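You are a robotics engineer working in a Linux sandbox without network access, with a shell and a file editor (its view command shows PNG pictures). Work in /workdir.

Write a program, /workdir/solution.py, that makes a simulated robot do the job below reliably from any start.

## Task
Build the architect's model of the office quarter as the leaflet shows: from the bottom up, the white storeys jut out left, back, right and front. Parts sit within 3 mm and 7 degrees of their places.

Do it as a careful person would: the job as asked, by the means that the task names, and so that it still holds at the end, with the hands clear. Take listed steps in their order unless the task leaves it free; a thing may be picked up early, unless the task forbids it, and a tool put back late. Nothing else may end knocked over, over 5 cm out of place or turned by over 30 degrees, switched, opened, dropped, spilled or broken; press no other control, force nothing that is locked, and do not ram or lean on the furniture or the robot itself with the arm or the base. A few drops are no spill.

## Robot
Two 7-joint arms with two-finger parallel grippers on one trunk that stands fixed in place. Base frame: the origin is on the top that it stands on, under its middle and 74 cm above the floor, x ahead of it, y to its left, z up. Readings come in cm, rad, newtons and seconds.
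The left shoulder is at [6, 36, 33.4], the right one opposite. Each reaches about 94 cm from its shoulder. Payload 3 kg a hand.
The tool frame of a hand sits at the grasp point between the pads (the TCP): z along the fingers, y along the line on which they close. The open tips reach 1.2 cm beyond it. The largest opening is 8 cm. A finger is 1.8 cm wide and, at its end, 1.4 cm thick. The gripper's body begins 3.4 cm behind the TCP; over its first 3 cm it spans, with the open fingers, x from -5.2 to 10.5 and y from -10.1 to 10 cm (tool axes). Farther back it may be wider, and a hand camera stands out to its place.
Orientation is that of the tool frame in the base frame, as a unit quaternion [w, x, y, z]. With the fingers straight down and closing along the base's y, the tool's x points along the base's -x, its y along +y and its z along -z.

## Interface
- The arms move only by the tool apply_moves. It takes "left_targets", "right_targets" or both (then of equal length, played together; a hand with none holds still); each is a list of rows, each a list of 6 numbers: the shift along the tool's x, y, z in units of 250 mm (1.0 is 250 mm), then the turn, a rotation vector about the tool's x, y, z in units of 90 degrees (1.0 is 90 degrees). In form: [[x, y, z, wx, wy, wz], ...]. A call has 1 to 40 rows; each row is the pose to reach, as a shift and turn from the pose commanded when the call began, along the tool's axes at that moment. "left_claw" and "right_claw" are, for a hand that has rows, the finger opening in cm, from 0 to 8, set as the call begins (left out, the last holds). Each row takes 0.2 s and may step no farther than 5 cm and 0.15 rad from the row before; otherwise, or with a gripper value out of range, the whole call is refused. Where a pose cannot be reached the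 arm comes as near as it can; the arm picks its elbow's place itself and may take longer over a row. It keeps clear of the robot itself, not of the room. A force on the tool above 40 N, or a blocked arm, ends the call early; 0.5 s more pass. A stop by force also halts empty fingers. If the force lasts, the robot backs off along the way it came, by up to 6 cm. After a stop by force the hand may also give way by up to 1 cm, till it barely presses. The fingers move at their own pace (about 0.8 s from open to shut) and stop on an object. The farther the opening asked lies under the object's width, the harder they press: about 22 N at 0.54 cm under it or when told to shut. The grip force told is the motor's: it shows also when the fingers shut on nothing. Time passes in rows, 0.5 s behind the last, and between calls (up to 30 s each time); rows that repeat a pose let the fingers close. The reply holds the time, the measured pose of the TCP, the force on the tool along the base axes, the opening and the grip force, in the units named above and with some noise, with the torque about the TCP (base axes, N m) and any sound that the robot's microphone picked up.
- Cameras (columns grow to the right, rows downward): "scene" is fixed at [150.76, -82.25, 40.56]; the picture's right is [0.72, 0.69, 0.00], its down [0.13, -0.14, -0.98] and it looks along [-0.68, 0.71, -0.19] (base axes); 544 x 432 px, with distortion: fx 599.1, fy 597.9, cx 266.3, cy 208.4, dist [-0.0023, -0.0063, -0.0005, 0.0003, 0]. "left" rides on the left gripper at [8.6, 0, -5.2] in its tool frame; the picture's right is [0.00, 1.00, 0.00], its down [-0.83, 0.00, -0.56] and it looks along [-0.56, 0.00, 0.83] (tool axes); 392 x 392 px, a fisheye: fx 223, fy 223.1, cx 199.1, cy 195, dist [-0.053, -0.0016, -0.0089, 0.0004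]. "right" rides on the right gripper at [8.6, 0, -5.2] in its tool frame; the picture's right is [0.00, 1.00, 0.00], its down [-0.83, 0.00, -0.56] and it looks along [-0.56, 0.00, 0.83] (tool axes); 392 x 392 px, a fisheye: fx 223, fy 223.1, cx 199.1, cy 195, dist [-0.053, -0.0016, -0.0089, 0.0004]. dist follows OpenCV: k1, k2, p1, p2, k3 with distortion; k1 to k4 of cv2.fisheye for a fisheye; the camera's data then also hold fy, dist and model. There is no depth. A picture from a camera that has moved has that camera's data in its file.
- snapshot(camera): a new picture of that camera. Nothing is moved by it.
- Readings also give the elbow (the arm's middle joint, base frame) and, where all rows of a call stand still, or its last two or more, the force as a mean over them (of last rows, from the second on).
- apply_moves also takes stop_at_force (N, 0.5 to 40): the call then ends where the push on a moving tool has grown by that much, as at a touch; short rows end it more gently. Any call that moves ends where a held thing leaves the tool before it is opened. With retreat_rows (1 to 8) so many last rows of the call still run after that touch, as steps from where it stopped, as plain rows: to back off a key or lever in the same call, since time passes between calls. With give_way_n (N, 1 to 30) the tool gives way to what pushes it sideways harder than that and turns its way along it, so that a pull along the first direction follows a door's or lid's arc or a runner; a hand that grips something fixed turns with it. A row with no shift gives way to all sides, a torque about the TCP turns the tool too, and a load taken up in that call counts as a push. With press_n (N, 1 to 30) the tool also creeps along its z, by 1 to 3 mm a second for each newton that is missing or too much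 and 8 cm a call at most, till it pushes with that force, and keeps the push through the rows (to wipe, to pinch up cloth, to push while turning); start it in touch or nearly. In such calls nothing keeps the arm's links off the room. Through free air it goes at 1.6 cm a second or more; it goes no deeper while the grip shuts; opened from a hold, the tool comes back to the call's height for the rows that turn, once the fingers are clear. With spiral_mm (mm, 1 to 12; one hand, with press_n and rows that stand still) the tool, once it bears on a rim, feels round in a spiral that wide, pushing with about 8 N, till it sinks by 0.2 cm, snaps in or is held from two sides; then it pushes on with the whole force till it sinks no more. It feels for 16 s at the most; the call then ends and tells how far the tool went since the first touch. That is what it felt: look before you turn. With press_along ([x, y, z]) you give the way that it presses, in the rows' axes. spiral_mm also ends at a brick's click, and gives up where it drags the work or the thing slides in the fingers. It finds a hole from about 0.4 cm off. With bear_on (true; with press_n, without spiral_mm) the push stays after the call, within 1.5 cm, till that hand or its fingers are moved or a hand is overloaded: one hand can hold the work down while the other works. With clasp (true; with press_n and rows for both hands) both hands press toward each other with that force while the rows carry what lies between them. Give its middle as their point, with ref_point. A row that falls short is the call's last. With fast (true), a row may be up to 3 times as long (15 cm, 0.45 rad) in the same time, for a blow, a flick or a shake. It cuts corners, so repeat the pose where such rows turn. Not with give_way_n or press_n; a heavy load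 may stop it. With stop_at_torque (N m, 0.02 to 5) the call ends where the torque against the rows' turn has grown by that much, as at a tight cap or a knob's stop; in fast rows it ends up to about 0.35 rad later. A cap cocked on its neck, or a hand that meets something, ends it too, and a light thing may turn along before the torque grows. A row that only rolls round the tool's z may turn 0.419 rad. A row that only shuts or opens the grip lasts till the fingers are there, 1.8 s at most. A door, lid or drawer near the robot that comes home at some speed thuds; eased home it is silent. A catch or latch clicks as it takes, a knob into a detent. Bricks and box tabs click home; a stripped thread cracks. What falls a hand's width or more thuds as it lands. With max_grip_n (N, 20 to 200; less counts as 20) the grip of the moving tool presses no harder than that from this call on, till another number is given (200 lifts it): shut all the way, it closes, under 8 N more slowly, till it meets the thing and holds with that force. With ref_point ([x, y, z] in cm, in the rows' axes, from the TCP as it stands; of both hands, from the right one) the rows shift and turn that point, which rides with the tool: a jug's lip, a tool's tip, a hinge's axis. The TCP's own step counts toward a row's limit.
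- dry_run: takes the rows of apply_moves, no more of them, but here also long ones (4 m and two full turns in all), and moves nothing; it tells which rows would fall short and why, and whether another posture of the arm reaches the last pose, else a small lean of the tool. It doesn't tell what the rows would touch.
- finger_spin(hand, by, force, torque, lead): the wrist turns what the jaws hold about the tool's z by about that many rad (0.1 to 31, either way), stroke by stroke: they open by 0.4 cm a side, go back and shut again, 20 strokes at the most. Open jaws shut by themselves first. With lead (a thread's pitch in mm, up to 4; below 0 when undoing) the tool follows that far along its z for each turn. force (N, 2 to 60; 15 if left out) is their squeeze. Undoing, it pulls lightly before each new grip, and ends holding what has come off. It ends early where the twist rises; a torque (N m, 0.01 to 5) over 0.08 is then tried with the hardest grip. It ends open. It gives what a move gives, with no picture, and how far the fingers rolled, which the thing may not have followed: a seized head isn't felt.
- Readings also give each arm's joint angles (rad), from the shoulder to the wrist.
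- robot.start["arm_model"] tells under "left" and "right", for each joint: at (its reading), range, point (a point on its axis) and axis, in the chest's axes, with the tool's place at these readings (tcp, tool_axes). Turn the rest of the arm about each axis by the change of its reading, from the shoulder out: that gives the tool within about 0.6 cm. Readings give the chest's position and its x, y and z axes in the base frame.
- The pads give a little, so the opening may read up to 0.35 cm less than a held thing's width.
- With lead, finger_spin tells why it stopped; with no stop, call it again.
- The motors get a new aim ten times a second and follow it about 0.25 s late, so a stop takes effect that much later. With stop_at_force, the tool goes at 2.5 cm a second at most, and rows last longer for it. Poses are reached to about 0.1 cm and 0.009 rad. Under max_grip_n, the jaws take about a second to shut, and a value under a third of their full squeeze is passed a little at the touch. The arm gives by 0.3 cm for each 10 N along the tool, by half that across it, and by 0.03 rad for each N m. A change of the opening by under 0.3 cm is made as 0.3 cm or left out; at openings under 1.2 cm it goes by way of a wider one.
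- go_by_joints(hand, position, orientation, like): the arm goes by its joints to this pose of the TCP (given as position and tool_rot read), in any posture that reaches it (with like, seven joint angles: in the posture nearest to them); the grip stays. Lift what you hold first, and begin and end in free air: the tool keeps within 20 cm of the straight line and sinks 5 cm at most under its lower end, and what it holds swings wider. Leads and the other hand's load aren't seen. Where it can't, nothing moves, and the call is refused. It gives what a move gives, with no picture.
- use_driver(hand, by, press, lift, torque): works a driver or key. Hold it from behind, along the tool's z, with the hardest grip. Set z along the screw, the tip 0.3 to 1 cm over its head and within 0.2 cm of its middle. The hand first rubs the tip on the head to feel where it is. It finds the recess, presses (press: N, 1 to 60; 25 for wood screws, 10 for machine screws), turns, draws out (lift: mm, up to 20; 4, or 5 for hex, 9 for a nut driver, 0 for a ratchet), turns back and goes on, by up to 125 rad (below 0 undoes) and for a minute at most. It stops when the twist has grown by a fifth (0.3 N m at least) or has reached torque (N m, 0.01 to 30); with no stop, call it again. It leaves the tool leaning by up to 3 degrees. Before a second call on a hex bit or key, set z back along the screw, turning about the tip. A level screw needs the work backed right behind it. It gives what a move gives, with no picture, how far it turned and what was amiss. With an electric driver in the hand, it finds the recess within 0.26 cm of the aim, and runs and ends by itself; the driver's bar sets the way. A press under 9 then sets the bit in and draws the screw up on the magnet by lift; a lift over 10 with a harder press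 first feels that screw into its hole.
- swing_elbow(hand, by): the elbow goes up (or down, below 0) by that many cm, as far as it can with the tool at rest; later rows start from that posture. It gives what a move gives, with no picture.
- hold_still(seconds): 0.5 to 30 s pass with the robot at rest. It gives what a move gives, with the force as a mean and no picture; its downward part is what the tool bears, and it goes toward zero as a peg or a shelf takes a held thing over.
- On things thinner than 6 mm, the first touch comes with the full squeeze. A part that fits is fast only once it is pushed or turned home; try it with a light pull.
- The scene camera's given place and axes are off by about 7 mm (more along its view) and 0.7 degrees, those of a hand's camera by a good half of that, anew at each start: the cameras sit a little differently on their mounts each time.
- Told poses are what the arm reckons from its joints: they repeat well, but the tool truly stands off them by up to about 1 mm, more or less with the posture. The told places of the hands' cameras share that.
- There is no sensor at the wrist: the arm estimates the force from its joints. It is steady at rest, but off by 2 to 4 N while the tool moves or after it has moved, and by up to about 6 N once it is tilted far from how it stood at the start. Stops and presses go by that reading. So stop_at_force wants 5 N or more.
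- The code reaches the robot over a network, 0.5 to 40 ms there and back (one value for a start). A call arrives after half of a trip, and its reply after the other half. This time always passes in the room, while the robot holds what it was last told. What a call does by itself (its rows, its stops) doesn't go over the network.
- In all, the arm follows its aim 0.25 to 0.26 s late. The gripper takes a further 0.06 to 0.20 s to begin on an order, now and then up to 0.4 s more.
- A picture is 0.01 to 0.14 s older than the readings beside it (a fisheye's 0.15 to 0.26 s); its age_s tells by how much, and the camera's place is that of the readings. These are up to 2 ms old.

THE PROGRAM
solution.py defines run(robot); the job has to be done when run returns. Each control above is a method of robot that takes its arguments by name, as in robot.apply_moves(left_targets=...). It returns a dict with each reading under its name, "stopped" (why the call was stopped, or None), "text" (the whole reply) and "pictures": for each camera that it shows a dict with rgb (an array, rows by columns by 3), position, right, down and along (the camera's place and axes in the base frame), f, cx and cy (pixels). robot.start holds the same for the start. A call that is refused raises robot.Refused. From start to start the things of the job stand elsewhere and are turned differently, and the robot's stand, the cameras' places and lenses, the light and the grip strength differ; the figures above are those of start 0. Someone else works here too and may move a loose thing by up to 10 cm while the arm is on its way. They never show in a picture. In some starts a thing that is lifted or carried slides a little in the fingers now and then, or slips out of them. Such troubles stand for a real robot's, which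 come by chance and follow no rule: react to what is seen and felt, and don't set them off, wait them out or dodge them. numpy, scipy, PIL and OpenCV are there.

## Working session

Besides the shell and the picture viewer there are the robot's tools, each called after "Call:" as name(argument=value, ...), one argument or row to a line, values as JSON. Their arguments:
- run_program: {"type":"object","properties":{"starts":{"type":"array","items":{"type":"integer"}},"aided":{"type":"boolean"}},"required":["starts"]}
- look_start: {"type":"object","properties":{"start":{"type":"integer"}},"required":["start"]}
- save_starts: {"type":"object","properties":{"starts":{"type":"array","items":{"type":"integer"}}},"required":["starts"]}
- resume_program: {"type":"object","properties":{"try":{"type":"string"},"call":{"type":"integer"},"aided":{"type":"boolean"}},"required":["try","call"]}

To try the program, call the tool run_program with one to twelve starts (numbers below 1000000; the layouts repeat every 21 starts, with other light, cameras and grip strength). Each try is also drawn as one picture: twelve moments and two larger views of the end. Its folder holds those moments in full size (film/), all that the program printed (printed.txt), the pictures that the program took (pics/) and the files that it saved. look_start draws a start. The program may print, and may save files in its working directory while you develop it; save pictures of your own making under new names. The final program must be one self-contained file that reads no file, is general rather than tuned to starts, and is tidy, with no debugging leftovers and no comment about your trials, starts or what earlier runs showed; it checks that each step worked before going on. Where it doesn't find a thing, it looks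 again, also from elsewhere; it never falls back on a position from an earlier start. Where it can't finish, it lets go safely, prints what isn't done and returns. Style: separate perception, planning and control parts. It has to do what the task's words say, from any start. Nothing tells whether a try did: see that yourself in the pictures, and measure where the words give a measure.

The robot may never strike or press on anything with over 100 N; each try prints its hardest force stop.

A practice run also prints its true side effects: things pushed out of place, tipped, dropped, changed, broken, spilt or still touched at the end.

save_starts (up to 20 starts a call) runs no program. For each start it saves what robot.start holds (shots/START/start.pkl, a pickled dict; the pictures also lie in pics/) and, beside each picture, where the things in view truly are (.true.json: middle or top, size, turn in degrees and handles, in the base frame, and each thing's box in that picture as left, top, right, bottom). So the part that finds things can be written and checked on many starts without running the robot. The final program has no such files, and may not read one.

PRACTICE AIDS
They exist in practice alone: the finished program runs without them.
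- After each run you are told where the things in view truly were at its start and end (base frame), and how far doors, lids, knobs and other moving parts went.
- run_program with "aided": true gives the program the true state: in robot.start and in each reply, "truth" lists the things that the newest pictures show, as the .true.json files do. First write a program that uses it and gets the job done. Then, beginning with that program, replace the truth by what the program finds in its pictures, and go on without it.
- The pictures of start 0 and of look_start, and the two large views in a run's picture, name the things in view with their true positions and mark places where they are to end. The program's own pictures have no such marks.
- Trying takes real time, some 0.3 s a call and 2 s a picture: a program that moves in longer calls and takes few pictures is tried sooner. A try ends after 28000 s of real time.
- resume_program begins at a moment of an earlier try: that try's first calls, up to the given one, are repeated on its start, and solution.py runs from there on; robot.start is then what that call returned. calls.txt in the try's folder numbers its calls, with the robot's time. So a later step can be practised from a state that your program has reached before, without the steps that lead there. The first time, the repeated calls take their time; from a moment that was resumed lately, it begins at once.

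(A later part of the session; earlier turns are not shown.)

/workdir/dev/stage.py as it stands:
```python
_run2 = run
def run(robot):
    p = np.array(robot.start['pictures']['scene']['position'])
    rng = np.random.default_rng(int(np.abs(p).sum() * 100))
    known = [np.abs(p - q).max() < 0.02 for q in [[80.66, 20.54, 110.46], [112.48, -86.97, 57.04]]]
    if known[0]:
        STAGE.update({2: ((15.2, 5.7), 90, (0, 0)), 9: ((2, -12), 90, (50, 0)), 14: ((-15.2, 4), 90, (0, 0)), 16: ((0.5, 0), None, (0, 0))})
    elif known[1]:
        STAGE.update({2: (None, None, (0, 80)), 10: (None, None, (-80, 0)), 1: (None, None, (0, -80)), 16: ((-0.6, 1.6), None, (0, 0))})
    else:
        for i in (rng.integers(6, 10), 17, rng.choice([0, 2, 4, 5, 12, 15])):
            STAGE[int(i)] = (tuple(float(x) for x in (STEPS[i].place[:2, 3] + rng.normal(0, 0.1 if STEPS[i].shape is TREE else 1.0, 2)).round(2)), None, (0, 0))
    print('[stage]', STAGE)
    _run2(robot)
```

Call:
run_program(
  starts=[1030,1031,1035,1036,1037,1028],
)

```text
start 1030: the program ran to its end; ended at 2901 s after 1240 calls; force stops 0; side effects: none; picture: runs/027_start1030/film.png
truly, at the start (base frame, cm): site plinth middle [49.0, 12.8, 2.2], turned 90.0 degrees; lobby block middle [64.4, -4.2, 2.4], turned 91.0 degrees; jutting storey middle [67.1, -18.4, 2.5], turned -136.0 degrees; jutting storey middle [57.5, -18.5, 2.5], turned -90.0 degrees; jutting storey middle [57.0, -7.1, 2.5], turned 90.0 degrees; jutting storey middle [48.7, -16.5, 2.5], turned -158.0 degrees; roof garden middle [47.0, -8.3, 2.1], turned -107.0 degrees; tower top middle [33.6, -15.7, 1.2], turned 158.0 degrees; spire middle [60.9, 4.8, 3.7], turned 81.0 degrees; wing floor middle [65.7, 45.8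, 2.3], turned -99.0 degrees; wing floor middle [57.3, 43.3, 2.3], turned 86.0 degrees; solar roof middle [48.1, 47.5, 1.7], turned 63.0 degrees; round hall middle [65.0, 32.3, 2.4], turned 90.0 degrees; dome middle [70.9, 10.3, 2.1], turned -72.0 degrees; footbridge middle [40.9, 31.6, 2.6], turned 33.0 degrees; model tree middle [61.6, 8.5, 2.1], turned 133.0 degrees
truly, at the end (base frame, cm): site plinth middle [49.0, 13.0, 2.2], turned 90.0 degrees; lobby block middle [45.5, 7.0, 4.2], turned 90.0 degrees; jutting storey middle [45.6, 5.7, 6.5], turned -90.0 degrees; jutting storey middle [46.9, 7.0, 13.6], turned 0.0 degrees; jutting storey middle [44.3, 7.0, 8.9], turned -180.0 degrees; jutting storey middle [45.6, 8.3, 11.3], turned 90.0 degrees; roof garden middle [45.6, 7.0, 15.6], turned -180.0 degrees; tower top middle [45.5, 7.1, 17.3], turned -180.0 degrees; spire middle [45.6, 7.1, 20.4], turned -45.0 degrees; wing floor middle [43.0, 19.7, 6.1], turned 90.0 degrees; wing floor middle [43.0, 19.7, 4.1], turned -90.0 degrees; solar roof middle [43.0, 19.8, 7.5], turned 90.0 degrees; round hall middle [54.5, 20.8, 4.2], turned 157.0 degrees; dome middle [54.5, 20.8, 6.4], turned 39.0 degrees; footbridge middle [54.0, 13.1, 3.3], turned -90.0 degrees; model tree middle [52.4, 3.0, 4.1], turned -120.0 degrees
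[stage] {2: ((15.2, 5.7), 90, (0, 0)), 9: ((2, -12), 90, (50, 0)), 14: ((-15.2, 4), 90, (0, 0)), 16: ((0.5, 0), None, (0, 0))}
solar roof: the solar roof slipped out of the fingers.
[staged solar roof at [43.42 28.04  7.5 ]]
solar roof: staged drop.
tree 3: the tree slipped out of the fingers.
[staged tree 4 at [61.05 14.83  6.  ]]
tree 4: staged drop.
[staged storey jutting front at [45.06 -2.29 10.5 ]]
storey jutting front: staged drop.
storey jutting front: no hand gets at the storey, so it is slid aside.
[staged tower top at [49.06 13.42 14.25]]
tower top: staged drop.
tree 1: it does not sit right.
tree 1: it leans in its hole.
dome: it is in the way and comes off for a while.
Moving the tower top: the tower top slipped out of the fingers.
tree 1: it is in the way and comes off for a while.
Moving the tree: the tree did not stay where it was put.
footbridge: it is in the way and comes off for a while.
round hall: it is in the way and comes off for a while.
roof garden: it is in the way and comes off for a while.
storey jutting front: it is in the way and comes off for a while.
storey jutting right: it is in the way and comes off for a while.
footbridge: the footbridge is not where it was.
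The model is built.
3115 s, 1240 calls, 344 pictures

start 1031: the program ran to its end; ended at 1786 s after 842 calls; force stops 0; side effects: model lobby on the floor; picture: runs/027_start1031/film.png
truly, at the start (base frame, cm): site plinth middle [48.7, 13.2, 2.2], turned 91.0 degrees; lobby block middle [65.4, -6.5, 2.4], turned 96.0 degrees; jutting storey middle [65.8, -17.7, 2.5], turned 91.0 degrees; jutting storey middle [57.8, -17.9, 2.5], turned -89.0 degrees; jutting storey middle [57.1, -6.5, 2.5], turned 91.0 degrees; jutting storey middle [49.5, -18.0, 2.5], turned 94.0 degrees; roof garden middle [48.8, -6.8, 2.1], turned 83.0 degrees; tower top middle [40.2, -9.1, 2.1], turned 62.0 degrees; spire middle [60.8, 15.9, 3.7], turned -178.0 degrees; wing floor middle [69.0, 50.8, 2.1], turned 84.0 degrees; wing floor middle [56.4, 43.9, 2.3], turned 87.0 degrees; solar roof middle [48.1, 43.7, 1.7], turned 96.0 degrees; round hall middle [68.1, 34.1, 2.4], turned -91.0 degrees; dome middle [54.3, 30.3, 2.4], turned -38.0 degrees; footbridge middle [38.8, 40.2, 2.6], turned 128.0 degrees; model tree middle [62.2, 2.8, 2.3], turned -77.0 degrees
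truly, at the end (base frame, cm): site plinth middle [48.7, 13.2, 2.2], turned 91.0 degrees; jutting storey middle [65.8, -17.7, 2.5], turned 91.0 degrees; jutting storey middle [57.8, -17.9, 2.5], turned -89.0 degrees; jutting storey middle [57.1, -6.5, 2.5], turned 91.0 degrees; jutting storey middle [49.5, -18.0, 2.5], turned 94.0 degrees; roof garden middle [48.8, -6.8, 2.1], turned 83.0 degrees; tower top middle [40.2, -9.1, 2.1], turned 62.0 degrees; spire middle [60.8, 15.9, 3.7], turned -178.0 degrees; wing floor middle [42.6, 19.9, 6.1], turned -89.0 degrees; wing floor middle [42.6, 19.9, 4.1], turned -89.0 degrees; solar roof middle [42.6, 20.0, 7.5], turned 91.0 degrees; round hall middle [54.1, 21.1, 4.2], turned -152.0 degrees; dome middle [54.1, 21.0, 6.4], turned 41.0 degrees; footbridge middle [53.7, 13.3, 3.3], turned 91.0 degrees; model tree middle [56.2, 7.6, 4.1], turned 30.0 degrees; model tree middle [52.3, 3.3, 4.1], turned -60.0 degrees
[stage] {2: (None, None, (0, 80)), 10: (None, None, (-80, 0)), 1: (None, None, (0, -80)), 16: ((-0.6, 1.6), None, (0, 0))}
[staged upper wing floor at [58.69 38.92  8.25]]
upper wing floor: staged drop.
[staged solar roof at [52.61 43.31  6.75]]
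solar roof: staged drop.
tree 3: it does not sit right.
[staged lobby block at [64.09 -8.98  9.  ]]
lobby block: staged drop.
Not done: lobby block, storey jutting left, storey jutting back, storey jutting right, storey jutting front, roof garden, tower top, spire.
1677 s, 842 calls, 280 pictures

start 1035: the program ran to its end; ended at 1347 s after 634 calls; force stops 0; side effects: none; picture: runs/027_start1035/film.png
truly, at the start (base frame, cm): site plinth middle [49.0, 12.8, 2.2], turned 90.0 degrees; lobby block middle [67.9, -10.4, 2.4], turned -3.0 degrees; jutting storey middle [65.5, -18.4, 2.5], turned 90.0 degrees; jutting storey middle [57.5, -18.5, 2.5], turned -90.0 degrees; jutting storey middle [57.0, -7.1, 2.5], turned 90.0 degrees; jutting storey middle [49.2, -18.4, 2.5], turned 93.0 degrees; roof garden middle [48.7, -7.2, 2.1], turned 82.0 degrees; tower top middle [42.5, -8.0, 2.1], turned -78.0 degrees; spire middle [63.2, 13.6, 3.7], turned 176.0 degrees; wing floor middle [66.9, 50.1, 2.2], turned 138.0 degrees; wing floor middle [56.6, 44.6, 2.3], turned 100.0 degrees; solar roof middle [49.0, 43.3, 1.7], turned 95.0 degrees; round hall middle [70.9, 36.7, 2.0], turned -145.0 degrees; dome middle [56.5, 32.3, 2.4], turned 90.0 degrees; footbridge middle [42.0, 42.0, 2.6], turned -63.0 degrees; model tree middle [70.4, 17.8, 2.5], turned 82.0 degrees
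truly, at the end (base frame, cm): site plinth middle [49.0, 12.8, 2.2], turned 90.0 degrees; lobby block middle [45.6, 6.8, 4.2], turned 0.0 degrees; jutting storey middle [46.9, 6.8, 13.6], turned 0.0 degrees; jutting storey middle [45.6, 5.5, 6.5], turned -90.0 degrees; jutting storey middle [44.3, 6.8, 8.9], turned 180.0 degrees; jutting storey middle [45.6, 8.1, 11.3], turned 90.0 degrees; roof garden middle [45.6, 6.8, 15.6], turned 0.0 degrees; tower top middle [45.6, 6.9, 17.3], turned 0.0 degrees; spire middle [45.7, 6.9, 20.4], turned 85.0 degrees; wing floor middle [43.0, 19.6, 6.1], turned 90.0 degrees; wing floor middle [43.0, 19.6, 4.1], turned 90.0 degrees; solar roof middle [43.0, 19.6, 7.5], turned -90.0 degrees; round hall middle [54.5, 20.6, 4.2], turned -162.0 degrees; dome middle [54.5, 20.6, 6.4], turned 83.0 degrees; footbridge middle [54.0, 12.8, 3.3], turned -90.0 degrees; model tree middle [48.6, 19.8, 4.1], turned -91.0 degrees
[stage] {9: ((-5.9, -7.37), None, (0, 0)), 17: ((-5.29, 4.28), None, (0, 0)), 0: ((6.05, 6.11), None, (0, 0))}
[staged lower wing floor at [42.92 18.82  5.25]]
lower wing floor: staged drop.
[staged tree 4 at [56.38  6.87  6.  ]]
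tree 4: staged drop.
[staged spire at [44.79  7.46 21.75]]
spire: staged drop.
The model is built.
1336 s, 634 calls, 179 pictures

start 1036: the program ran to its end; ended at 6789 s after 2600 calls; force stops 0; side effects: none; picture: runs/027_start1036/film.png
truly, at the start (base frame, cm): site plinth middle [49.0, 12.8, 2.2], turned 90.0 degrees; lobby block middle [65.3, -7.2, 2.4], turned 95.0 degrees; jutting storey middle [65.5, -18.4, 2.5], turned 90.0 degrees; jutting storey middle [57.5, -18.5, 2.5], turned -90.0 degrees; jutting storey middle [57.0, -7.1, 2.5], turned 90.0 degrees; jutting storey middle [48.9, -22.2, 2.5], turned -124.0 degrees; roof garden middle [47.6, -12.7, 2.1], turned 133.0 degrees; tower top middle [33.7, -14.7, 1.2], turned 12.0 degrees; spire middle [71.9, 7.3, 0.6], turned -103.0 degrees; wing floor middle [65.5, 43.3, 2.3], turned 93.0 degrees; wing floor middle [57.3, 43.3, 2.3], turned 86.0 degrees; solar roof middle [48.0, 49.7, 1.7], turned -117.0 degrees; round hall middle [70.5, 25.5, 2.1], turned 120.0 degrees; dome middle [70.6, 12.7, 2.1], turned 174.0 degrees; footbridge middle [39.6, 35.7, 2.6], turned -18.0 degrees; model tree middle [68.0, 17.3, 2.3], turned 132.0 degrees
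truly, at the end (base frame, cm): site plinth middle [49.0, 12.9, 2.2], turned 89.0 degrees; lobby block middle [45.5, 7.0, 4.2], turned 179.0 degrees; jutting storey middle [62.6, -6.7, 2.5], turned 0.0 degrees; jutting storey middle [45.5, 5.7, 6.5], turned -91.0 degrees; jutting storey middle [50.6, -5.2, 2.5], turned 90.0 degrees; jutting storey middle [44.2, 7.0, 8.9], turned 179.0 degrees; roof garden middle [61.1, -18.8, 2.1], turned 29.0 degrees; tower top middle [55.1, -11.3, 2.1], turned 30.0 degrees; wing floor middle [44.6, -11.2, 2.3], turned -60.0 degrees; wing floor middle [55.0, 30.8, 2.3], turned -60.0 degrees; solar roof middle [53.4, 38.3, 1.7], turned -180.0 degrees; round hall middle [54.7, 20.6, 4.2], turned 121.0 degrees; dome middle [54.7, 20.6, 6.4], turned 89.0 degrees; footbridge middle [54.1, 12.8, 3.3], turned -91.0 degrees; model tree middle [56.3, 7.0, 4.1], turned -1.0 degrees; model tree middle [52.3, 2.8, 4.1], turned -88.0 degrees
e fingers.
tower top: the tower top slipped out of the fingers.
spire: the left hand has no clear way.
solar roof: it is in the way and comes off for a while.
Moving the solar roof: the spire is not where it was.
upper wing floor: it is in the way and comes off for a while.
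lower wing floor: it is in the way and comes off for a while.
Moving the wing floor: the wing floor slipped out of the fingers.
Moving the wing floor: the wing floor slipped out of the fingers.
tree 1: it leans in its hole.
tower top: it is in the way and comes off for a while.
roof garden: it is in the way and comes off for a while.
storey jutting front: it is in the way and comes off for a while.
storey jutting right: it is in the way and comes off for a while.
storey jutting back: it is in the way and comes off for a while.
storey jutting left: it is in the way and comes off for a while.
Moving the spire: the fingers did not close on the spire.
tree 1: it leans in its hole.
tree 3: it leans in its hole.
solar roof: it is in the way and comes off for a while.
upper wing floor: it is in the way and comes off for a while.
lower wing floor: it is in the way and comes off for a while.
Moving the spire: the fingers did not close on the spire.
solar roof: it is in the way and comes off for a while.
upper wing floor: it is in the way and comes off for a while.
lower wing floor: it is in the way and comes off for a while.
tower top: it is in the way and comes off for a while.
roof garden: it is in the way and comes off for a while.
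storey jutting front: it is in the way and comes off for a while.
storey jutting right: it is in the way and comes off for a while.
Moving the wing floor: the wing floor slipped out of the fingers.
Moving the spire: the fingers did not close on the spire.
tree 1: it does not sit right.
lower wing floor: the lower wing floor would not go home.
solution.py", line 2384, in travel
    stopped = self.play(arm, tools + (tools[-1:] or [arm.tool]) * 2, opening)
  File "solution.py", line 2370, in play
    stopped = self.command("apply_moves", **{f"{arm.side}_targets": rows.tolist()}, **options)
  File "solution.py", line 2352, in command
    reply = getattr(self.robot, name)(**arguments)
  File "solution.py", line 3229, in f
    if DBG['calls'] > 2600 or time.time() - DBG['t0'] > 9000: raise RuntimeError('debug limit')
                                                              ^^^^^^^^^^^^^^^^^^^^^^^^^^^^^^^^^
RuntimeError: debug limit

6713 s, 2601 calls, 793 pictures

start 1037: the program ran to its end; ended at 2920 s after 1197 calls; force stops 0; side effects: none; picture: runs/027_start1037/film.png
truly, at the start (base frame, cm): site plinth middle [44.1, 18.5, 2.2], turned 91.0 degrees; lobby block middle [64.5, 3.9, 2.4], turned 168.0 degrees; jutting storey middle [61.1, -12.4, 2.5], turned 91.0 degrees; jutting storey middle [53.1, -12.7, 2.5], turned -89.0 degrees; jutting storey middle [52.5, -1.3, 2.5], turned 91.0 degrees; jutting storey middle [43.7, -15.2, 2.5], turned -10.0 degrees; roof garden middle [44.2, -1.5, 2.1], turned 83.0 degrees; tower top middle [35.0, -16.7, 2.1], turned 73.0 degrees; spire middle [60.6, 48.6, 3.7], turned 169.0 degrees; wing floor middle [58.3, 55.4, 2.3], turned -93.0 degrees; wing floor middle [51.9, 49.1, 2.3],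 turned 87.0 degrees; solar roof middle [43.6, 49.0, 1.7], turned 96.0 degrees; round hall middle [60.3, 43.1, 2.4], turned 33.0 degrees; dome middle [47.9, 38.0, 2.4], turned -2.0 degrees; footbridge middle [29.3, 37.0, 1.0], turned 89.0 degrees; model tree middle [57.0, 12.5, 2.1], turned 173.0 degrees
truly, at the end (base frame, cm): site plinth middle [44.3, 18.5, 2.2], turned 92.0 degrees; lobby block middle [41.0, 12.4, 4.2], turned -89.0 degrees; jutting storey middle [39.7, 12.4, 8.9], turned -178.0 degrees; jutting storey middle [41.0, 13.7, 11.3], turned 91.0 degrees; jutting storey middle [41.0, 11.1, 6.5], turned -89.0 degrees; jutting storey middle [42.3, 12.5, 13.6], turned 2.0 degrees; roof garden middle [41.0, 12.5, 15.6], turned 92.0 degrees; tower top middle [41.0, 12.5, 17.3], turned -88.0 degrees; spire middle [41.0, 12.5, 20.4], turned -58.0 degrees; wing floor middle [38.1, 25.0, 6.1], turned -88.0 degrees; wing floor middle [38.1, 25.0, 4.1], turned 92.0 degrees; solar roof middle [38.1, 25.1, 7.5], turned -88.0 degrees; round hall middle [49.6, 26.4, 4.2], turned -22.0 degrees; dome middle [49.6, 26.3, 6.4], turned 28.0 degrees; footbridge middle [49.2, 18.5, 3.3], turned -88.0 degrees; model tree middle [51.8, 12.9, 4.1], turned -43.0 degrees
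[stage] {9: ((-5.83, -7.36), None, (0, 0)), 17: ((-6.32, 2.61), None, (0, 0)), 4: ((10.31, -5.87), None, (0, 0))}
round hall: the tree is not where it was.
[staged dome at [49.81 28.91  7.5 ]]
dome: staged drop.
dome: the dome slipped out of the fingers.
tree 3: the tree is not where it was.
[staged tree 4 at [51.75 12.91  6.  ]]
tree 4: staged drop.
[staged spire at [41.83 12.13 21.75]]
spire: staged drop.
tower top: it is in the way and comes off for a while.
roof garden: it is in the way and comes off for a while.
storey jutting front: it is in the way and comes off for a while.
Moving the storey: the storey slipped out of the fingers.
storey jutting right: it is in the way and comes off for a while.
storey jutting back: it is in the way and comes off for a while.
Moving the spire: there is no room for the hand at the spire.
storey jutting left: it is in the way and comes off for a while.
Moving the spire: the fingers did not close on the spire.
spire: the fingers did not close on the spire.
The model is built.
2901 s, 1197 calls, 360 pictures

start 1028: the program ran to its end; ended at 3397 s after 1461 calls; force stops 1, the hardest at 40 N; side effects: none; picture: runs/027_start1028/film.png
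truly, at the start (base frame, cm): site plinth middle [49.2, 9.1, 2.2], turned 89.0 degrees; lobby block middle [69.7, -9.9, 2.3], turned 20.0 degrees; jutting storey middle [65.0, -22.5, 2.5], turned 89.0 degrees; jutting storey middle [57.0, -22.4, 2.5], turned -91.0 degrees; jutting storey middle [56.7, -7.7, 2.5], turned -177.0 degrees; jutting storey middle [48.7, -22.1, 2.5], turned 92.0 degrees; roof garden middle [48.4, -10.9, 2.1], turned 81.0 degrees; tower top middle [38.6, -20.2, 2.1], turned 174.0 degrees; spire middle [62.5, 20.5, 3.7], turned 88.0 degrees; wing floor middle [66.8, 44.4, 2.3], turned -50.0 degrees; wing floor middle [58.2, 39.4, 2.3], turned 85.0 degrees; solar roof middle [49.9, 39.6, 1.7], turned 94.0 degrees; round hall middle [65.7, 28.2, 2.4], turned 89.0 degrees; dome middle [54.4, 26.0, 2.4], turned -122.0 degrees; footbridge middle [38.2, 31.9, 2.2], turned -126.0 degrees; model tree middle [57.4, -29.1, 2.5], turned 126.0 degrees
truly, at the end (base frame, cm): site plinth middle [49.3, 9.1, 2.2], turned 89.0 degrees; lobby block middle [45.7, 3.2, 4.2], turned 89.0 degrees; jutting storey middle [45.7, 4.5, 11.3], turned 89.0 degrees; jutting storey middle [44.4, 3.2, 8.9], turned 179.0 degrees; jutting storey middle [45.7, 1.9, 6.5], turned -91.0 degrees; jutting storey middle [47.0, 3.2, 13.6], turned -1.0 degrees; roof garden middle [45.7, 3.2, 15.6], turned 89.0 degrees; tower top middle [45.8, 3.2, 17.3], turned 89.0 degrees; spire middle [45.7, 3.2, 20.4], turned -120.0 degrees; wing floor middle [43.5, 16.0, 4.1], turned -91.0 degrees; wing floor middle [43.5, 16.0, 6.1], turned -92.0 degrees; solar roof middle [43.5, 16.0, 7.5], turned -91.0 degrees; round hall middle [55.0, 16.7, 4.2], turned 145.0 degrees; dome middle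 [55.0, 16.7, 6.4], turned 52.0 degrees; footbridge middle [54.3, 9.0, 3.3], turned 89.0 degrees; model tree middle [56.4, -1.0, 4.1], turned -61.0 degrees
[stage] {7: ((-10.11, -7.21), None, (0, 0)), 17: ((-5.44, 1.37), None, (0, 0)), 4: ((8.23, -5.18), None, (0, 0))}
[staged dome at [54.6  17.22  7.5 ]]
dome: staged drop.
tree 1: the tree slipped out of the fingers.
[staged tree 2 at [56.17 -1.26  6.  ]]
tree 2: staged drop.
Moving the tree: the tree did not stay where it was put.
tree 2: it leans in its hole.
tree 2: it leans in its hole.
storey jutting right: the storey is not where it was.
[staged spire at [47.8   3.73 21.75]]
spire: staged drop.
tree 4: it leans in its hole.
solar roof: it is in the way and comes off for a while.
upper wing floor: it is in the way and comes off for a while.
lower wing floor: it is in the way and comes off for a while.
Moving the spire: the hand met something on its way to the spire.
tower top: it is in the way and comes off for a while.
roof garden: it is in the way and comes off for a while.
storey jutting front: it is in the way and comes off for a while.
storey jutting right: it is in the way and comes off for a while.
storey jutting back: it is in the way and comes off for a while.
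Moving the spire: the fingers did not close on the spire.
tower top: the tower top slipped out of the fingers.
tower top: it is in the way and comes off for a while.
roof garden: it is in the way and comes off for a while.
storey jutting front: it is in the way and comes off for a while.
storey jutting right: it is in the way and comes off for a while.
storey jutting back: it is in the way and comes off for a while.
storey jutting left: it is in the way and comes off for a while.
lobby block: it is in the way and comes off for a while.
roof garden: the roof garden slipped out of the fingers.
The model is built.
3421 s, 1461 calls, 409 pictures
```

```bash
cd /workdir; ls; ls src dev runs | head -150; wc -l src/*.py; cat dev/build.sh
```

```text
dev
layouts.txt
pics
runs
shots
solution.py
src
start0
dev:
base.py
build.sh
core.py
crop.py
data.py
debug.py
edit.py
end021.txt
endcheck.py
exp1.py
fake.py
ff.sh
fin.py
found_008_start0.pkl
found_008_start10.pkl
found_008_start15.pkl
found_008_start16.pkl
found_008_start7.pkl
found_008_start8.pkl
found_009_start0.pkl
found_009_start1.pkl
found_009_start10.pkl
lr.py
mc1.pkl
mc2.pkl
post.py
probe.py
scene.py
seats.py
seg.sh
sh.py
solution_v20.py
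solution_v22.py
stage.py
stage_023.py
sum.sh
sv.py
t_att.py
t_cal.py
t_dig.py
t_drift.py
t_find.py
t_ho.py
t_lane.py
t_lay.py
t_lobby.py
t_m.py
t_mc.py
t_mc2.py
t_mcd.py
t_mcg.py
t_mcs.py
t_or.py
t_parts.py
t_pl.py
t_pl2.py
t_plan.py
t_post.py
t_retry.py
t_roof.py
t_s10.py
t_seat.py
t_series.py
t_show.py
t_side.py
t_spots.py
t_state.py
t_survey.py
t_tree.py
t_x.py
touch.py
tower.py
tr.sh
vis.py
why.py

runs:
002_start1
003_start0
005_start0
006_start19
007_start39
008_start0
008_start10
008_start15
008_start16
008_start7
008_start8
009_start0
009_start1
009_start10
010_start0
010_start1
010_start2
010_start5
011_start0
011_start1
011_start10
011_start11
011_start2
011_start3
011_start4
011_start5
011_start6
011_start7
011_start8
011_start9
012_start12
012_start13
012_start14
012_start15
012_start16
012_start17
012_start18
012_start19
012_start20
012_start3
012_start5
012_start9
013_start13
014_start13
015_start21
015_start25
015_start27
015_start28
015_start29
015_start30
015_start31
015_start35
015_start36
015_start37
015_start38
015_start39
016_start37
017_start42
017_start45
017_start46
017_start49
017_start50
017_start51
017_start52
017_start53
017_start56
017_start57
017_start58
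017_start60
018_start64
018_start65
018_start68
   194 src/1_geometry.py
   413 src/2_kit.py
   887 src/3_perception.py
   792 src/4_planning.py
   160 src/5_control.py
   759 src/6_job.py
  3205 total
#!/bin/bash
# build.sh        -> dev/core.py + solution.py with debug hooks (+ dev/stage.py) ; build.sh final -> clean solution.py
cd /workdir; cat src/[1-6]_*.py > dev/core.py
if [ "$1" = final ]; then cp dev/core.py solution.py; else cat dev/core.py dev/debug.py dev/stage.py > solution.py; fi
```

```bash
cd /workdir; cat src/6_job.py
```

```text
# ======================================================================================
# The job
# ======================================================================================

WORK_MIDDLE = (52.0, 10.0)
OVERVIEW_HEIGHT = 42.0
PLACE_TOLERANCE, CROWN_TOLERANCE, TURN_TOLERANCE = 0.3, 0.21, 7.0
ROUNDS, TRIES_PER_STEP, SEARCHES_PER_STEP, TRIES_PER_MOVE = 2, 12, 3, 4


def ring(radius, count):
    return [rotation[:2, 0] * radius for rotation in yaws(360 / count, 180 / count, 360)]


def seating_attempts(shape):
    """The offsets at which a part is tried on its seat in turn, and whether the hand then feels round in a spiral.

    Blocks come to the spiral late, as it may drag the plinth along.
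    """
    straight, spiral = [((0, 0), False)], [((0, 0), True)]
    near, wide, wider = ([(offset, False) for offset in ring(*size)] for size in ((0.11, 4), (0.2, 6), (0.4, 8)))
    if shape is TREE:
        return straight + 2 * spiral + straight + wide + wider
    if shape is SPIRE:
        return 4 * straight + wide + wider
    return 2 * straight + near + 2 * spiral + wide


class Scout:
    """Takes the hands about and keeps the picture of the world up to date."""

    def __init__(self, robot):
        self.driver, self.world = Driver(robot), World()
        self.arms = self.driver.arms
        self.planner = Planner(self.world, self.arms)

    def go(self, arm, goal, opening=None, alone=True):
        """Takes a hand to a tool pose; if it works alone, the other arm is parked first."""
        if alone:
            self.park(self.planner.other(arm))
        widest = None if opening is None else max(opening, arm.opening)
        tools = None if arm.sag > 0.8 and not arm.load else self.planner.route(arm, goal, widest)
        if tools is None:
            self.park(arm)
            tools = self.planner.route(arm, goal, widest)
        if tools is None:
            raise NoWay(f"the {arm.side} hand has no clear way")
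        self.driver.travel(arm, tools, opening)

    def park(self, arm):
        if not arm.is_parked:
            tools = self.planner.route(arm, arm.parking)
            if tools is None:
                self.unwind(arm)
                tools = self.planner.route(arm, arm.parking)
            if tools is None:
                raise NoWay(f"the {arm.side} hand has no clear way back")
            self.driver.travel(arm, tools)
        if arm.sag > 0.3:
            self.driver.raise_elbow(arm)

    def unwind(self, arm):
        """Rises into free air and takes up the usual posture there."""
        tools = self.planner.way_up(arm)
        if tools is not None:
            self.driver.travel(arm, tools)
            self.driver.raise_elbow(arm)

    def look(self, target, offset, arms=None, yaw=None):
        """A list with a view of a target from an offset, or from higher up; empty if no arm gets there."""
        arms = arms or [arm for arm in self.arms if arm.load is None]
        for rise in (0, 4, 9, 15):
            for arm, tool in self.planner.viewpoints(arms, target + offset + rise * EZ, target, yaw)[:2]:
                with contextlib.suppress(NoWay):
                    self.go(arm, tool, 8.0)
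                    return [self.driver.picture(arm)]
        return []

    def look_around(self, target, distance, height, count=4, start=45):
        return [view for rotation in yaws(360 / count, start, start + 359)
                for view in self.look(target, rotation @ (distance, 0, height))]

    def find_layout(self):
        for arm in self.arms:
            rise = max(0, arm.parking[2, 3] + 2 - arm.tool[2, 3])
            self.driver.travel(arm, leg(arm.tool, raised(arm.tool, rise)), 8.0)
        for shift in ((0, 0), (-8, 0), (0, -14), (0, 14)):
            middle = np.add(WORK_MIDDLE, shift)
            views = [view for arm in self.arms
                     for view in self.look(np.array([middle[0] + 5, middle[1] + 10 * arm.outward, 0]),
                                           (-9, 0, OVERVIEW_HEIGHT), [arm], 0)]
            if views and self.world.find_layout(views, middle):
                return views
        raise Trouble("the plinth, the board and the leaflet were not found")

    def survey_views(self, arm, shift=0.0):
        """Pictures of the arm's side of the board, from close above."""
        rows = enumerate((-32, -16, 0, 16, 32))
        spots = [(x + shift, y, BOARD_TOP) for row, x in rows for y in (11, -3, -16)[::(-1) ** row]]
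        spots = transform(self.world.board.frame, spots)
        ours = [spot for spot in spots if (spot[1] > self.world.board.centre[1] - 8) == (arm.outward > 0)]
        ours.sort(key=lambda spot: round(arm.outward * (spot[1] - self.world.board.centre[1]) / 16))
        return [view for spot in ours for view in self.look(spot, (-4.5, 0, 22), [arm], 0)]

    def board_space(self, top=5.0):
        return transform(self.world.board.frame, block_of_points((0, 0), (48, 26), top))

    def survey(self):
        """Finds the layout, learns how the cameras sit and finds the parts."""
        overviews, close, views = self.find_layout(), [], []
        for arm in self.arms[::-1]:
            for yaw in (80, 0, -90, -170):
                yaw *= arm.outward
                close += self.look(self.world.plinth.centre, turn(EZ, yaw) @ (-8, 0, 22), [arm], yaw)
            views += self.survey_views(arm)
        self.world.calibrate(overviews + close)
        self.world.track_layout(overviews + views)
        self.search(views + close, self.board_space())

    def missing(self):
        return self.world.missing([arm.load.thing for arm in self.arms if arm.load])

    def search(self, views, points):
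        """Looks for the missing parts at the points; where a find is not beyond doubt, it looks again from near by."""
        world, search = self.world, Search(self.world, views, points)
        for shape, count in self.missing().items():
            found = search.find(shape, count)
            sure = [result for result in found if beyond_doubt(shape, result)][:count]
            world.loose += [Thing(shape, result.frame, result.score) for result in sure]
            self.look_closer(shape, [result.frame for result in found if not beyond_doubt(shape, result)],
                             count - len(sure))

    def look_closer(self, shape, frames, count):
        """Looks from near by at some poses where a part may be, and takes in the best finds, up to a count."""
        world, unlikely = self.world, []
        for frame in frames[:count + 3]:
            centre = transform(frame, shape.anchor)
            if count == 0 or world.leaflet.body.distances(centre[None])[0] < 1.0:
                continue
            views, solids = self.look_around(centre, 10, 13, 3), world.solids()
            best = world.credit(shape, best_of([settle(shape, frame, views, solids),
                                                examine(shape, centre, views, solids)]))
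            if best.score > LIKELY:
                world.loose.append(Thing(shape, best.frame, best.score))
                count -= 1
            elif best.score > DOUBTFUL:
                unlikely.append(best)
        for result in sorted(unlikely, key=lambda result: -result.score):
            if count and plausibility(shape, result.frame, world.solids()) > 0.5:
                world.loose.append(Thing(shape, result.frame, result.score))
                count -= 1

    def look_again(self, spot):
        """Brings up to date what is known about the surroundings of a spot."""
        target = np.array([*spot[:2], BOARD_TOP])
        self.review(self.look_around(target, 9, 21), block_of_points(target, 16, 6))

    def look_everywhere(self, attempt):
        views = [view for arm in self.arms for view in self.survey_views(arm, (7, -7, 0)[attempt % 3])]
        self.review(views, self.board_space(5.0 + 5 * (attempt > 0)))

    def review(self, views, points):
        world = self.world
        over_plinth = [view for view in views if np.linalg.norm((view.eye - world.plinth.centre)[:2]) < 20]
        if over_plinth and not world.track_plinth(over_plinth):
            self.refind_plinth()
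        world.track_loose(views)
        if over_plinth:
            self.search_holes(views)
        self.search(views, points)
        if over_plinth and self.missing():
            self.search_plinth(views, points)

    def search_holes(self, views):
        """Looks for missing parts in the holes of open steps. Other searches rule out what reaches into the model."""
        world = self.world
        for index in world.open_steps():
            thing = Thing(STEPS[index].shape, world.aim(index))
            is_vacant = index not in world.seated and not world.loose_at(thing.shape, thing.centre)
            if is_vacant and thing.shape in SINKING and thing.shape in self.missing():
                result = world.credit(thing.shape, world.track(thing, views))
                if result.score > DOUBTFUL:
                    world.loose.append(Thing(thing.shape, result.frame, result.score))

    def search_plinth(self, views, points):
        """Looks for missing parts on the plinth, where they stand out less, and at the next seats."""
        world = self.world
        points = points[world.plinth.body.distances(points * (1, 1, 0), 2.0) < 2.0]
        if len(points):
            self.search(views, points)
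        for shape in self.missing():
            seats = [world.aim(index)
                     for index in world.open_steps() if STEPS[index].shape is shape and index not in world.seated]
            self.look_closer(shape, seats[:1], 1)

    def refind_plinth(self):
        if not self.world.find_plinth(self.look_around(self.world.plinth.centre, 10, 34, 3)):
            raise Trouble("the plinth is not where it was")


class Handler(Scout):
    """Picks parts up, passes them from hand to hand and sets them down."""

    @contextlib.contextmanager
    def trying(self, stance):
        """Makes the planner shy of a stance in which something goes wrong."""
        try:
            yield
        except Trouble as trouble:
            if not isinstance(trouble, Moved):
                self.planner.note_failure(stance)
            raise

    def withdraw(self, arm):
        self.driver.travel(arm, leg(arm.commanded, backed(arm.commanded, STAND_OFF), stride=2.0))

    def take(self, thing, stance, check):
        """Brings a hand from its stand-off to a part and closes it. The check refits the part on the way."""
        arm, grasp, name, views = stance.arm, stance.grasp, thing.shape.name, []
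        for distance in (3.0, 0.0) if thing.shape.is_peg else (0.0,):
            views.append(self.driver.picture(arm))
            check(thing, stance, views)
            goal = thing.frame @ grasp.hold
            self.driver.glide(arm, backed(goal, (goal[:3, 3] - arm.tool[:3, 3]) @ goal[:3, 2]))
            self.driver.feel(arm, backed(goal, distance), 0.5)
            if np.linalg.norm(backed(goal, distance)[:3, 3] - arm.tool[:3, 3]) > 0.3:
                self.withdraw(arm)
                raise Missed(f"the hand met something on its way to the {name}", thing.centre)
        offset = transform(inverse(goal), arm.tool[:3, 3]) * (1, 0, 1)
        if not self.driver.close_on(arm, grasp.width):
            self.driver.release(arm, stance.opening)
            self.withdraw(arm)
            raise Missed(f"the fingers did not close on the {name}", thing.centre)
        grasp = Grasp(thing.shape, grasp.hold @ pose(offset), grasp.width)
        return Load(thing, grasp, grasp)

    def check_room(self, obstacles, thing, stance):
        tool = thing.frame @ stance.grasp.hold
        if min(obstacles.gap(hand_body(stance.opening), backed(tool, distance)) for distance in (0, 1, 2, 4)) < -0.3:
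            raise Trouble(f"there is no room for the hand at the {thing.shape.name}")

    def check_lying(self, thing, stance, views):
        gone = self.world.track_loose(views, thing)
        if gone:
            raise Moved(f"the {gone[0].shape.name} is not where it was", gone[0].centre)
        marked = turned_by_marks(thing.shape, thing.frame, views, self.world.solids(thing))
        if not np.allclose(marked, thing.frame):
            thing.move_to(marked)
            raise Moved(f"the {thing.shape.name} lies the other way round")
        self.check_room(self.planner.obstacles([thing]), thing, stance)

    def check_offered(self, thing, stance, views):
        giver = self.planner.other(stance.arm)
        hand = giver.load.grasp.hand.placed(giver.tool)
        result = fit(thing.shape, thing.frame, views, hand.solids, belief(0.15, 2), expected=giver.load_frame)
        if result.score > DOUBTFUL:
            thing.move_to(result.frame)
        self.check_room(hand, thing, stance)

    def pick(self, thing, stance):
        arm = stance.arm
        thing.move_to(stance.frame)
        self.go(arm, backed(stance.frame @ stance.grasp.hold, STAND_OFF), stance.opening)
        try:
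            arm.load = self.take(thing, stance, self.check_lying)
        except Missed:
            self.world.forget(thing)
            raise
        self.world.loose.remove(thing)
        self.driver.travel(arm, leg(arm.commanded, raised(arm.commanded, 3.5), stride=1.2))

    def measure_load(self, arm, view, height_known=False):
        """Refits how the load sits in the fingers."""
        as_taken = arm.tool @ inverse(arm.load.first_grasp.hold)
        result = measure_held(arm.load.thing.shape, arm.load_frame, view, self.world.solids(), as_taken, height_known)
        arm.hold_at(result.frame if result.score > DOUBTFUL / 2 else arm.load_frame)

    def hand_over(self, give, take):
        giver, taker, thing = give.arm, take.arm, give.arm.load.thing
        self.go(giver, give.frame @ giver.load.grasp.hold)
        self.measure_load(giver, self.driver.picture(giver))
        giver.hold_at(thing.frame @ inverse(give.frame) @ take.frame)
        giver.load = giver.load._replace(first_grasp=giver.load.grasp)
        self.go(taker, backed(thing.frame @ take.grasp.hold, STAND_OFF), take.opening, alone=False)
        taker.load = self.take(thing, take, self.check_offered)
        self.driver.release(giver, give.opening)
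        self.withdraw(giver)

    def leave_loose(self, arm, opening):
        thing = arm.load.thing
        thing.move_to(arm.load_frame)
        thing.moves += 1
        self.driver.relieve(arm)
        self.driver.release(arm, opening)
        self.world.loose.append(thing)
        self.withdraw(arm)

    def put_down(self, stance):
        """Leaves the load at a free spot."""
        arm, thing = stance.arm, stance.arm.load.thing
        self.go(arm, raised(stance.frame, 3) @ arm.load.grasp.hold)
        self.measure_load(arm, self.driver.picture(arm))
        self.driver.glide(arm, raised(stance.frame, 2.5) @ arm.load.grasp.hold)
        self.driver.feel(arm, raised(stance.frame, -0.3) @ arm.load.grasp.hold, 0.3)
        self.leave_loose(arm, stance.opening)
< truncated lines 306-455 >
...t_upright(self, arm, index):
        """Turns the held tree about its hole till it stands straight, and lets it settle between loose fingers."""
        for _ in range(2):
            if 0.04 < np.linalg.norm(self.off_aim(arm, index)[:2]) < 0.7:
                self.driver.glide(arm, self.world.righting(index, arm.load_frame) @ arm.tool, 0.2)
        self.driver.release(arm, arm.load.grasp.width + 0.25)

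    def leave_seated(self, arm, index, opening):
        """Lets go without any push on the part, and checks that it sits right."""
        world, thing, aim = self.world, arm.load.thing, self.world.aim(index)
        frame = aim if thing.shape.is_peg else raised(arm.load_frame, aim[2, 3] - arm.load_frame[2, 3])
        self.driver.relieve(arm, 0.12 * thing.shape.is_peg)
        if thing.shape is TREE:
            self.set_upright(arm, index)
        self.driver.release(arm, opening)
        thing.move_to(frame)
        world.seated[index] = thing
        self.withdraw(arm)
        view = self.driver.picture(arm)
        if not (world.track_plinth([view]) and self.plainly_in_place(index, [view], 0.75)):
            self.inspect(index)

    def check_seated(self, thing, stance, views):
        self.world.track_plinth(views[-1:])
        result = self.world.track(thing, views)
        if result.score <= DOUBTFUL:
            raise Missed(f"the {thing.shape.name} is not seen at its place", thing.centre)
        thing.move_to(result.frame)
        self.check_room(self.planner.obstacles([thing]), thing, stance)

    def straighten(self, index):
        """Takes a tree that leans in its hole by the crown and sets it upright, without pulling it out."""
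        world, stance = self.world, self.planner.plan_straightening(index)
        if stance is None:
            world.loose.append(world.unseat(index))
            raise Trouble("the leaning tree cannot be set upright, so it has to be planted anew")
        arm, thing = stance.arm, world.seated[index]
        with self.trying(stance):
            thing.move_to(stance.frame)
            self.go(arm, backed(stance.frame @ stance.grasp.hold, STAND_OFF), stance.opening)
            arm.load = self.take(thing, stance, self.check_seated)
            world.unseat(index)
            self.measure_crown(arm, index, self.sight_tree(arm))
            self.leave_seated(arm, index, stance.opening)

    def seat(self, index, stance):
        """Lowers the load onto its stud or into its hole and lets go, unless that has to be planned anew."""
        arm, step, world = stance.arm, STEPS[index], self.world
        variant, on_rim = inverse(world.aim(index)) @ stance.frame, False

        def tool_at(height, offset=(0, 0)):
            return shifted(world.aim(index), (*offset, height)) @ variant @ arm.load.grasp.hold

        self.go(arm, tool_at(step.depth + HIGH_HOVER))
        self.measure_load(arm, self.driver.picture(arm))
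        self.come_down(arm, tool_at(step.depth + HOVER))
        for attempt, (offset, feeling_round) in enumerate(seating_attempts(step.shape)):
            if not self.sight_seat(arm, index, on_rim):
                return
            obstacles = self.planner.obstacles()
            openings = (approach(obstacles, tool_at(0), stance.grasp.width, least)[1] for least in (-0.05, -0.3))
            opening = next(filter(None, openings), None)
            if opening is None:
                return
            above = max(step.depth + 0.3, arm.load_frame[2, 3] - world.aim(index)[2, 3] - 0.4)
            self.driver.feel(arm, tool_at(above, offset), 0.4)
            height = self.lower(arm, index, tool_at(-0.3, offset), feeling_round)
            if height < 0.25 and self.is_home(arm, index):
                self.leave_seated(arm, index, opening)
                return
            on_rim = step.shape.is_peg and abs(height - step.depth) < 0.05
            self.driver.relieve(arm, max(step.depth - height, 0) + 0.5)
            if height > step.depth + 0.5 and attempt > 0:
                break
        raise Trouble(f"the {step.name} would not go home", world.aim(index)[:3, 3])

    def refit(self, index, views):
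        """Refits a seated part in the views. Tells whether they show it."""
        thing = self.world.seated[index]
        result = self.world.track(thing, views)
        if result.score > DOUBTFUL:
            thing.move_to(result.frame)
        return result.score > DOUBTFUL

    def in_place(self, index, frame, margin):
        """Whether a pose is at a step's place, within a share of the tolerance. A tree's lean is told by its crown."""
        distance, angle = self.world.misfit(index, frame)
        if STEPS[index].shape is TREE:
            return distance < margin * CROWN_TOLERANCE and angle < max(margin, 1) * TURN_TOLERANCE
        return distance < margin * PLACE_TOLERANCE and angle < margin * TURN_TOLERANCE

    def plainly_in_place(self, index, views, margin):
        """Whether views from afar leave no doubt about a seated part. They show only half of a tree's lean."""
        thing = self.world.seated[index]
        return self.refit(index, views) and self.in_place(index, thing.frame, 0.55 if thing.shape is TREE else margin)

    def may_stay(self, index):
        """Whether a seated part that was measured from near by sits well enough. Trees in the open must do better."""
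        thing = self.world.seated[index]
        if thing.shape is not TREE:
            return self.in_place(index, thing.frame, 0.9)
        if not any(other.shape is STOREY for other in self.world.seated.values()):
            return self.in_place(index, thing.frame, 0.7)
        return self.in_place(index, thing.frame, 0.9) or (self.in_place(index, thing.frame, 1.2)
                                                          and bool(self.planner.hemming_in(index)))

    def inspect(self, index, change=np.eye(4)):
        """Looks at the top part of a stack from several sides. If it is amiss, it counts as leaning or as loose again.

        The change is how the part above has been moved.
        """
        world, thing = self.world, self.world.seated[index]
        views = self.look_around(thing.centre, 12, 11, 3)
        if not world.track_plinth(views):
            self.refind_plinth()
        world.leaning.discard(index)
        seen = self.refit(index, views)
        if len(views) < 2 or seen and self.may_stay(index):
            return
        if seen and thing.shape is TREE and self.in_place(index, thing.frame, 3):
            print(f"{STEPS[index].name}: it leans in its hole.")
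            world.leaning.add(index)
            return
        solids = world.solids(thing)
        right = fit(thing.shape, world.place(index), views, solids, belief(0.08, 1.5))
        other = locate_near(thing.shape, [thing.frame, change @ thing.frame], views, solids)
        least = DOUBTFUL / 2 if thing.shape is SPIRE else DOUBTFUL
        if self.in_place(index, right.frame, 1) and right.score > max(least, 0.9 * other.score):
            thing.move_to(right.frame)
            return
        print(f"{STEPS[index].name}: it does not sit right.")
        world.loose.append(world.unseat(index))
        if other.score > DOUBTFUL:
            change = other.frame @ inverse(thing.frame)
            thing.move_to(other.frame)
        if STEPS[index].carrier is not None:
            self.inspect(STEPS[index].carrier, change)
        if other.score <= DOUBTFUL:
            self.look_again(thing.centre)

    def carry_out(self, index, plan):
        with self.trying(plan.pick):
            self.pick(plan.thing, plan.pick)
        if not plan.seats:
            with self.trying(plan.drop):
                self.put_down(plan.drop)
            return
        for _ in range(4):
            with contextlib.suppress(NoWay), self.trying(plan.drop):
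                if plan.meeting:
                    self.hand_over(*plan.meeting)
                self.seat(index, plan.drop)
            if not any(arm.load for arm in self.arms):
                return
            holder = next(arm for arm in self.arms if arm.load)
            plan = self.planner.plan_seating(index, [plan.thing], held=holder.holding)
            if plan is None:
                break
        raise Trouble(f"the {STEPS[index].name} cannot be seated as it is held")

    def look_for(self, shape, attempt):
        """Looks anew at the known parts of a kind and, failing those, over the whole table."""
        known = [thing for thing in self.world.loose if thing.shape is shape]
        for thing in known:
            self.world.loose.remove(thing)
            self.look_again(thing.centre)
        if attempt or not known:
            self.look_everywhere(attempt)

    def check_model(self):
        """Looks at the whole model from all sides, and more closely at each stack whose top seems amiss."""
        world = self.world
        views = self.look_around(world.plinth.centre + 5 * EZ, 19, 20)
        if not world.track_plinth(views):
            self.refind_plinth()
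        for index in world.stack_tops():
            best = best_views(views, world.seated[index].centre + EZ, [], 4) or views
            if not self.plainly_in_place(index, best, 0.9) or index in world.leaning:
                self.inspect(index)

    def next_step(self):
        """The first step that is not done, has its carrier and has not been given up; else None."""
        return next((index for index in self.world.open_steps()
                     if self.tries[index] < TRIES_PER_STEP and self.searches[index] <= SEARCHES_PER_STEP), None)

    def take_down(self, steps, shunned):
        """Moves the parts of seated steps to free spots, far from shunned points."""
        for index in steps:
            if index in self.world.seated:
                print(f"{STEPS[index].name}: it is in the way and comes off for a while.")
                thing = self.world.unseat(index)
                self.world.loose.append(thing)
                self.move_away(thing, shunned)

    def move_away(self, thing, shunned):
        """Moves a loose part to a free spot, after taking down as much of the model as shuts it in."""
        shape, spot, shunned = thing.shape, thing.centre, [*shunned, thing.centre]
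        for _ in range(TRIES_PER_MOVE):
            hindrances = self.planner.shutting_in(thing)
            if hindrances:
                self.take_down(hindrances, shunned)
            elif plan := self.planner.plan_set_down(thing, shunned=shunned):
                with self.mending(f"Moving the {shape.name}"):
                    self.carry_out(None, plan)
            thing = self.world.loose_at(shape, spot)
            if thing is None:
                return
        raise Trouble(f"the {shape.name} could not be moved away")

    def dig_out(self, index):
        """Frees a step's part, or one in its way: by a slide, from its neighbours or from the model round it.

        Tells whether there was a way to.
        """
        planner = self.planner
        own = [thing for thing in self.world.loose if thing.shape is STEPS[index].shape]
        needed = planner.uppermost(planner.on_seat(index) + own)
        neighbours, spots = planner.neighbours(needed), [thing.centre for thing in needed]
        for thing in needed if self.tries[index] <= TRIES_PER_STEP // 2 else ():
            if drag := planner.plan_drag(thing):
                print(f"{STEPS[index].name}: no hand gets at the {thing.shape.name}, so it is slid aside.")
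                self.drag(drag)
                return True
        for thing in neighbours:
            if plan := planner.plan_set_down(thing, shunned=spots):
                self.carry_out(None, plan)
                return True
        for thing in needed + neighbours:
            if hindrances := planner.shutting_in(thing):
                self.take_down(hindrances, spots)
                if thing := self.world.loose_at(thing.shape, thing.centre):
                    self.move_away(thing, spots)
                return True
        return False

    def try_step(self, index):
        self.tries[index] += 1
        self.take_down(self.planner.hemming_in(index), [self.world.place(index)[:3, 3]])
        if index in self.world.leaning:
            self.straighten(index)
            return
        plan = self.planner.plan_step(index)
        stuck = self.tries[index] == TRIES_PER_STEP // 2 if plan else self.searches[index] > 0
        if stuck and self.dig_out(index):
            return
        if plan:
            self.carry_out(index, plan)
            return
        self.searches[index] += 1
        if self.searches[index] <= SEARCHES_PER_STEP:
            self.look_for(STEPS[index].shape, self.searches[index] - 1)

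    def clear_surroundings(self):
        """Moves newly found parts away that could not be taken once the model stands next to them."""
        for thing in list(self.world.loose):
            if thing in self.world.loose and thing not in self.vetted:
                self.vetted.add(thing)
                with self.mending(f"Moving the {thing.shape.name}"):
                    if plan := self.planner.plan_rescue(thing):
                        self.carry_out(None, plan)

    def ends_trees(self, index):
        """Whether a step was the last tree to be planted or straightened, with a step of another kind to come."""
        following = self.next_step()
        return STEPS[index].shape is TREE and following is not None and STEPS[following].shape is not TREE

    def work_through(self):
        """Does the steps in order. The model is checked when it may have been shaken, after the trees and last."""
        checked = False
        while (index := self.next_step()) is not None or not checked:
            checked = self.check_due or index is None
            if checked:
                with self.mending("Checking"):
                    self.check_model()
                self.check_due = False
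                continue
            self.clear_surroundings()
            with self.mending(STEPS[index].name):
                self.try_step(index)
                self.check_due |= self.ends_trees(index)

    def build(self):
        """Surveys the table and does the steps; those that had to be given up get a second round."""
        self.survey()
        for _ in range(ROUNDS):
            if self.world.undone():
                self.tries, self.searches = Counter(), Counter()
                self.work_through()

    def finish(self):
        """Leaves the hands empty and clear of the model."""
        self.recover(Trouble("the job ends"))
        for arm in self.arms:
            self.park(arm)


def run(robot):
    builder = Builder(robot)
    for phase in (builder.build, builder.finish):
        try:
            phase()
        except Trouble as trouble:
            print(f"Stopped: {trouble}.")
    undone = [STEPS[index].name for index in builder.world.undone()]
    print("Not done: " + ", ".join(undone) + "." if undone else "The model is built.")
```

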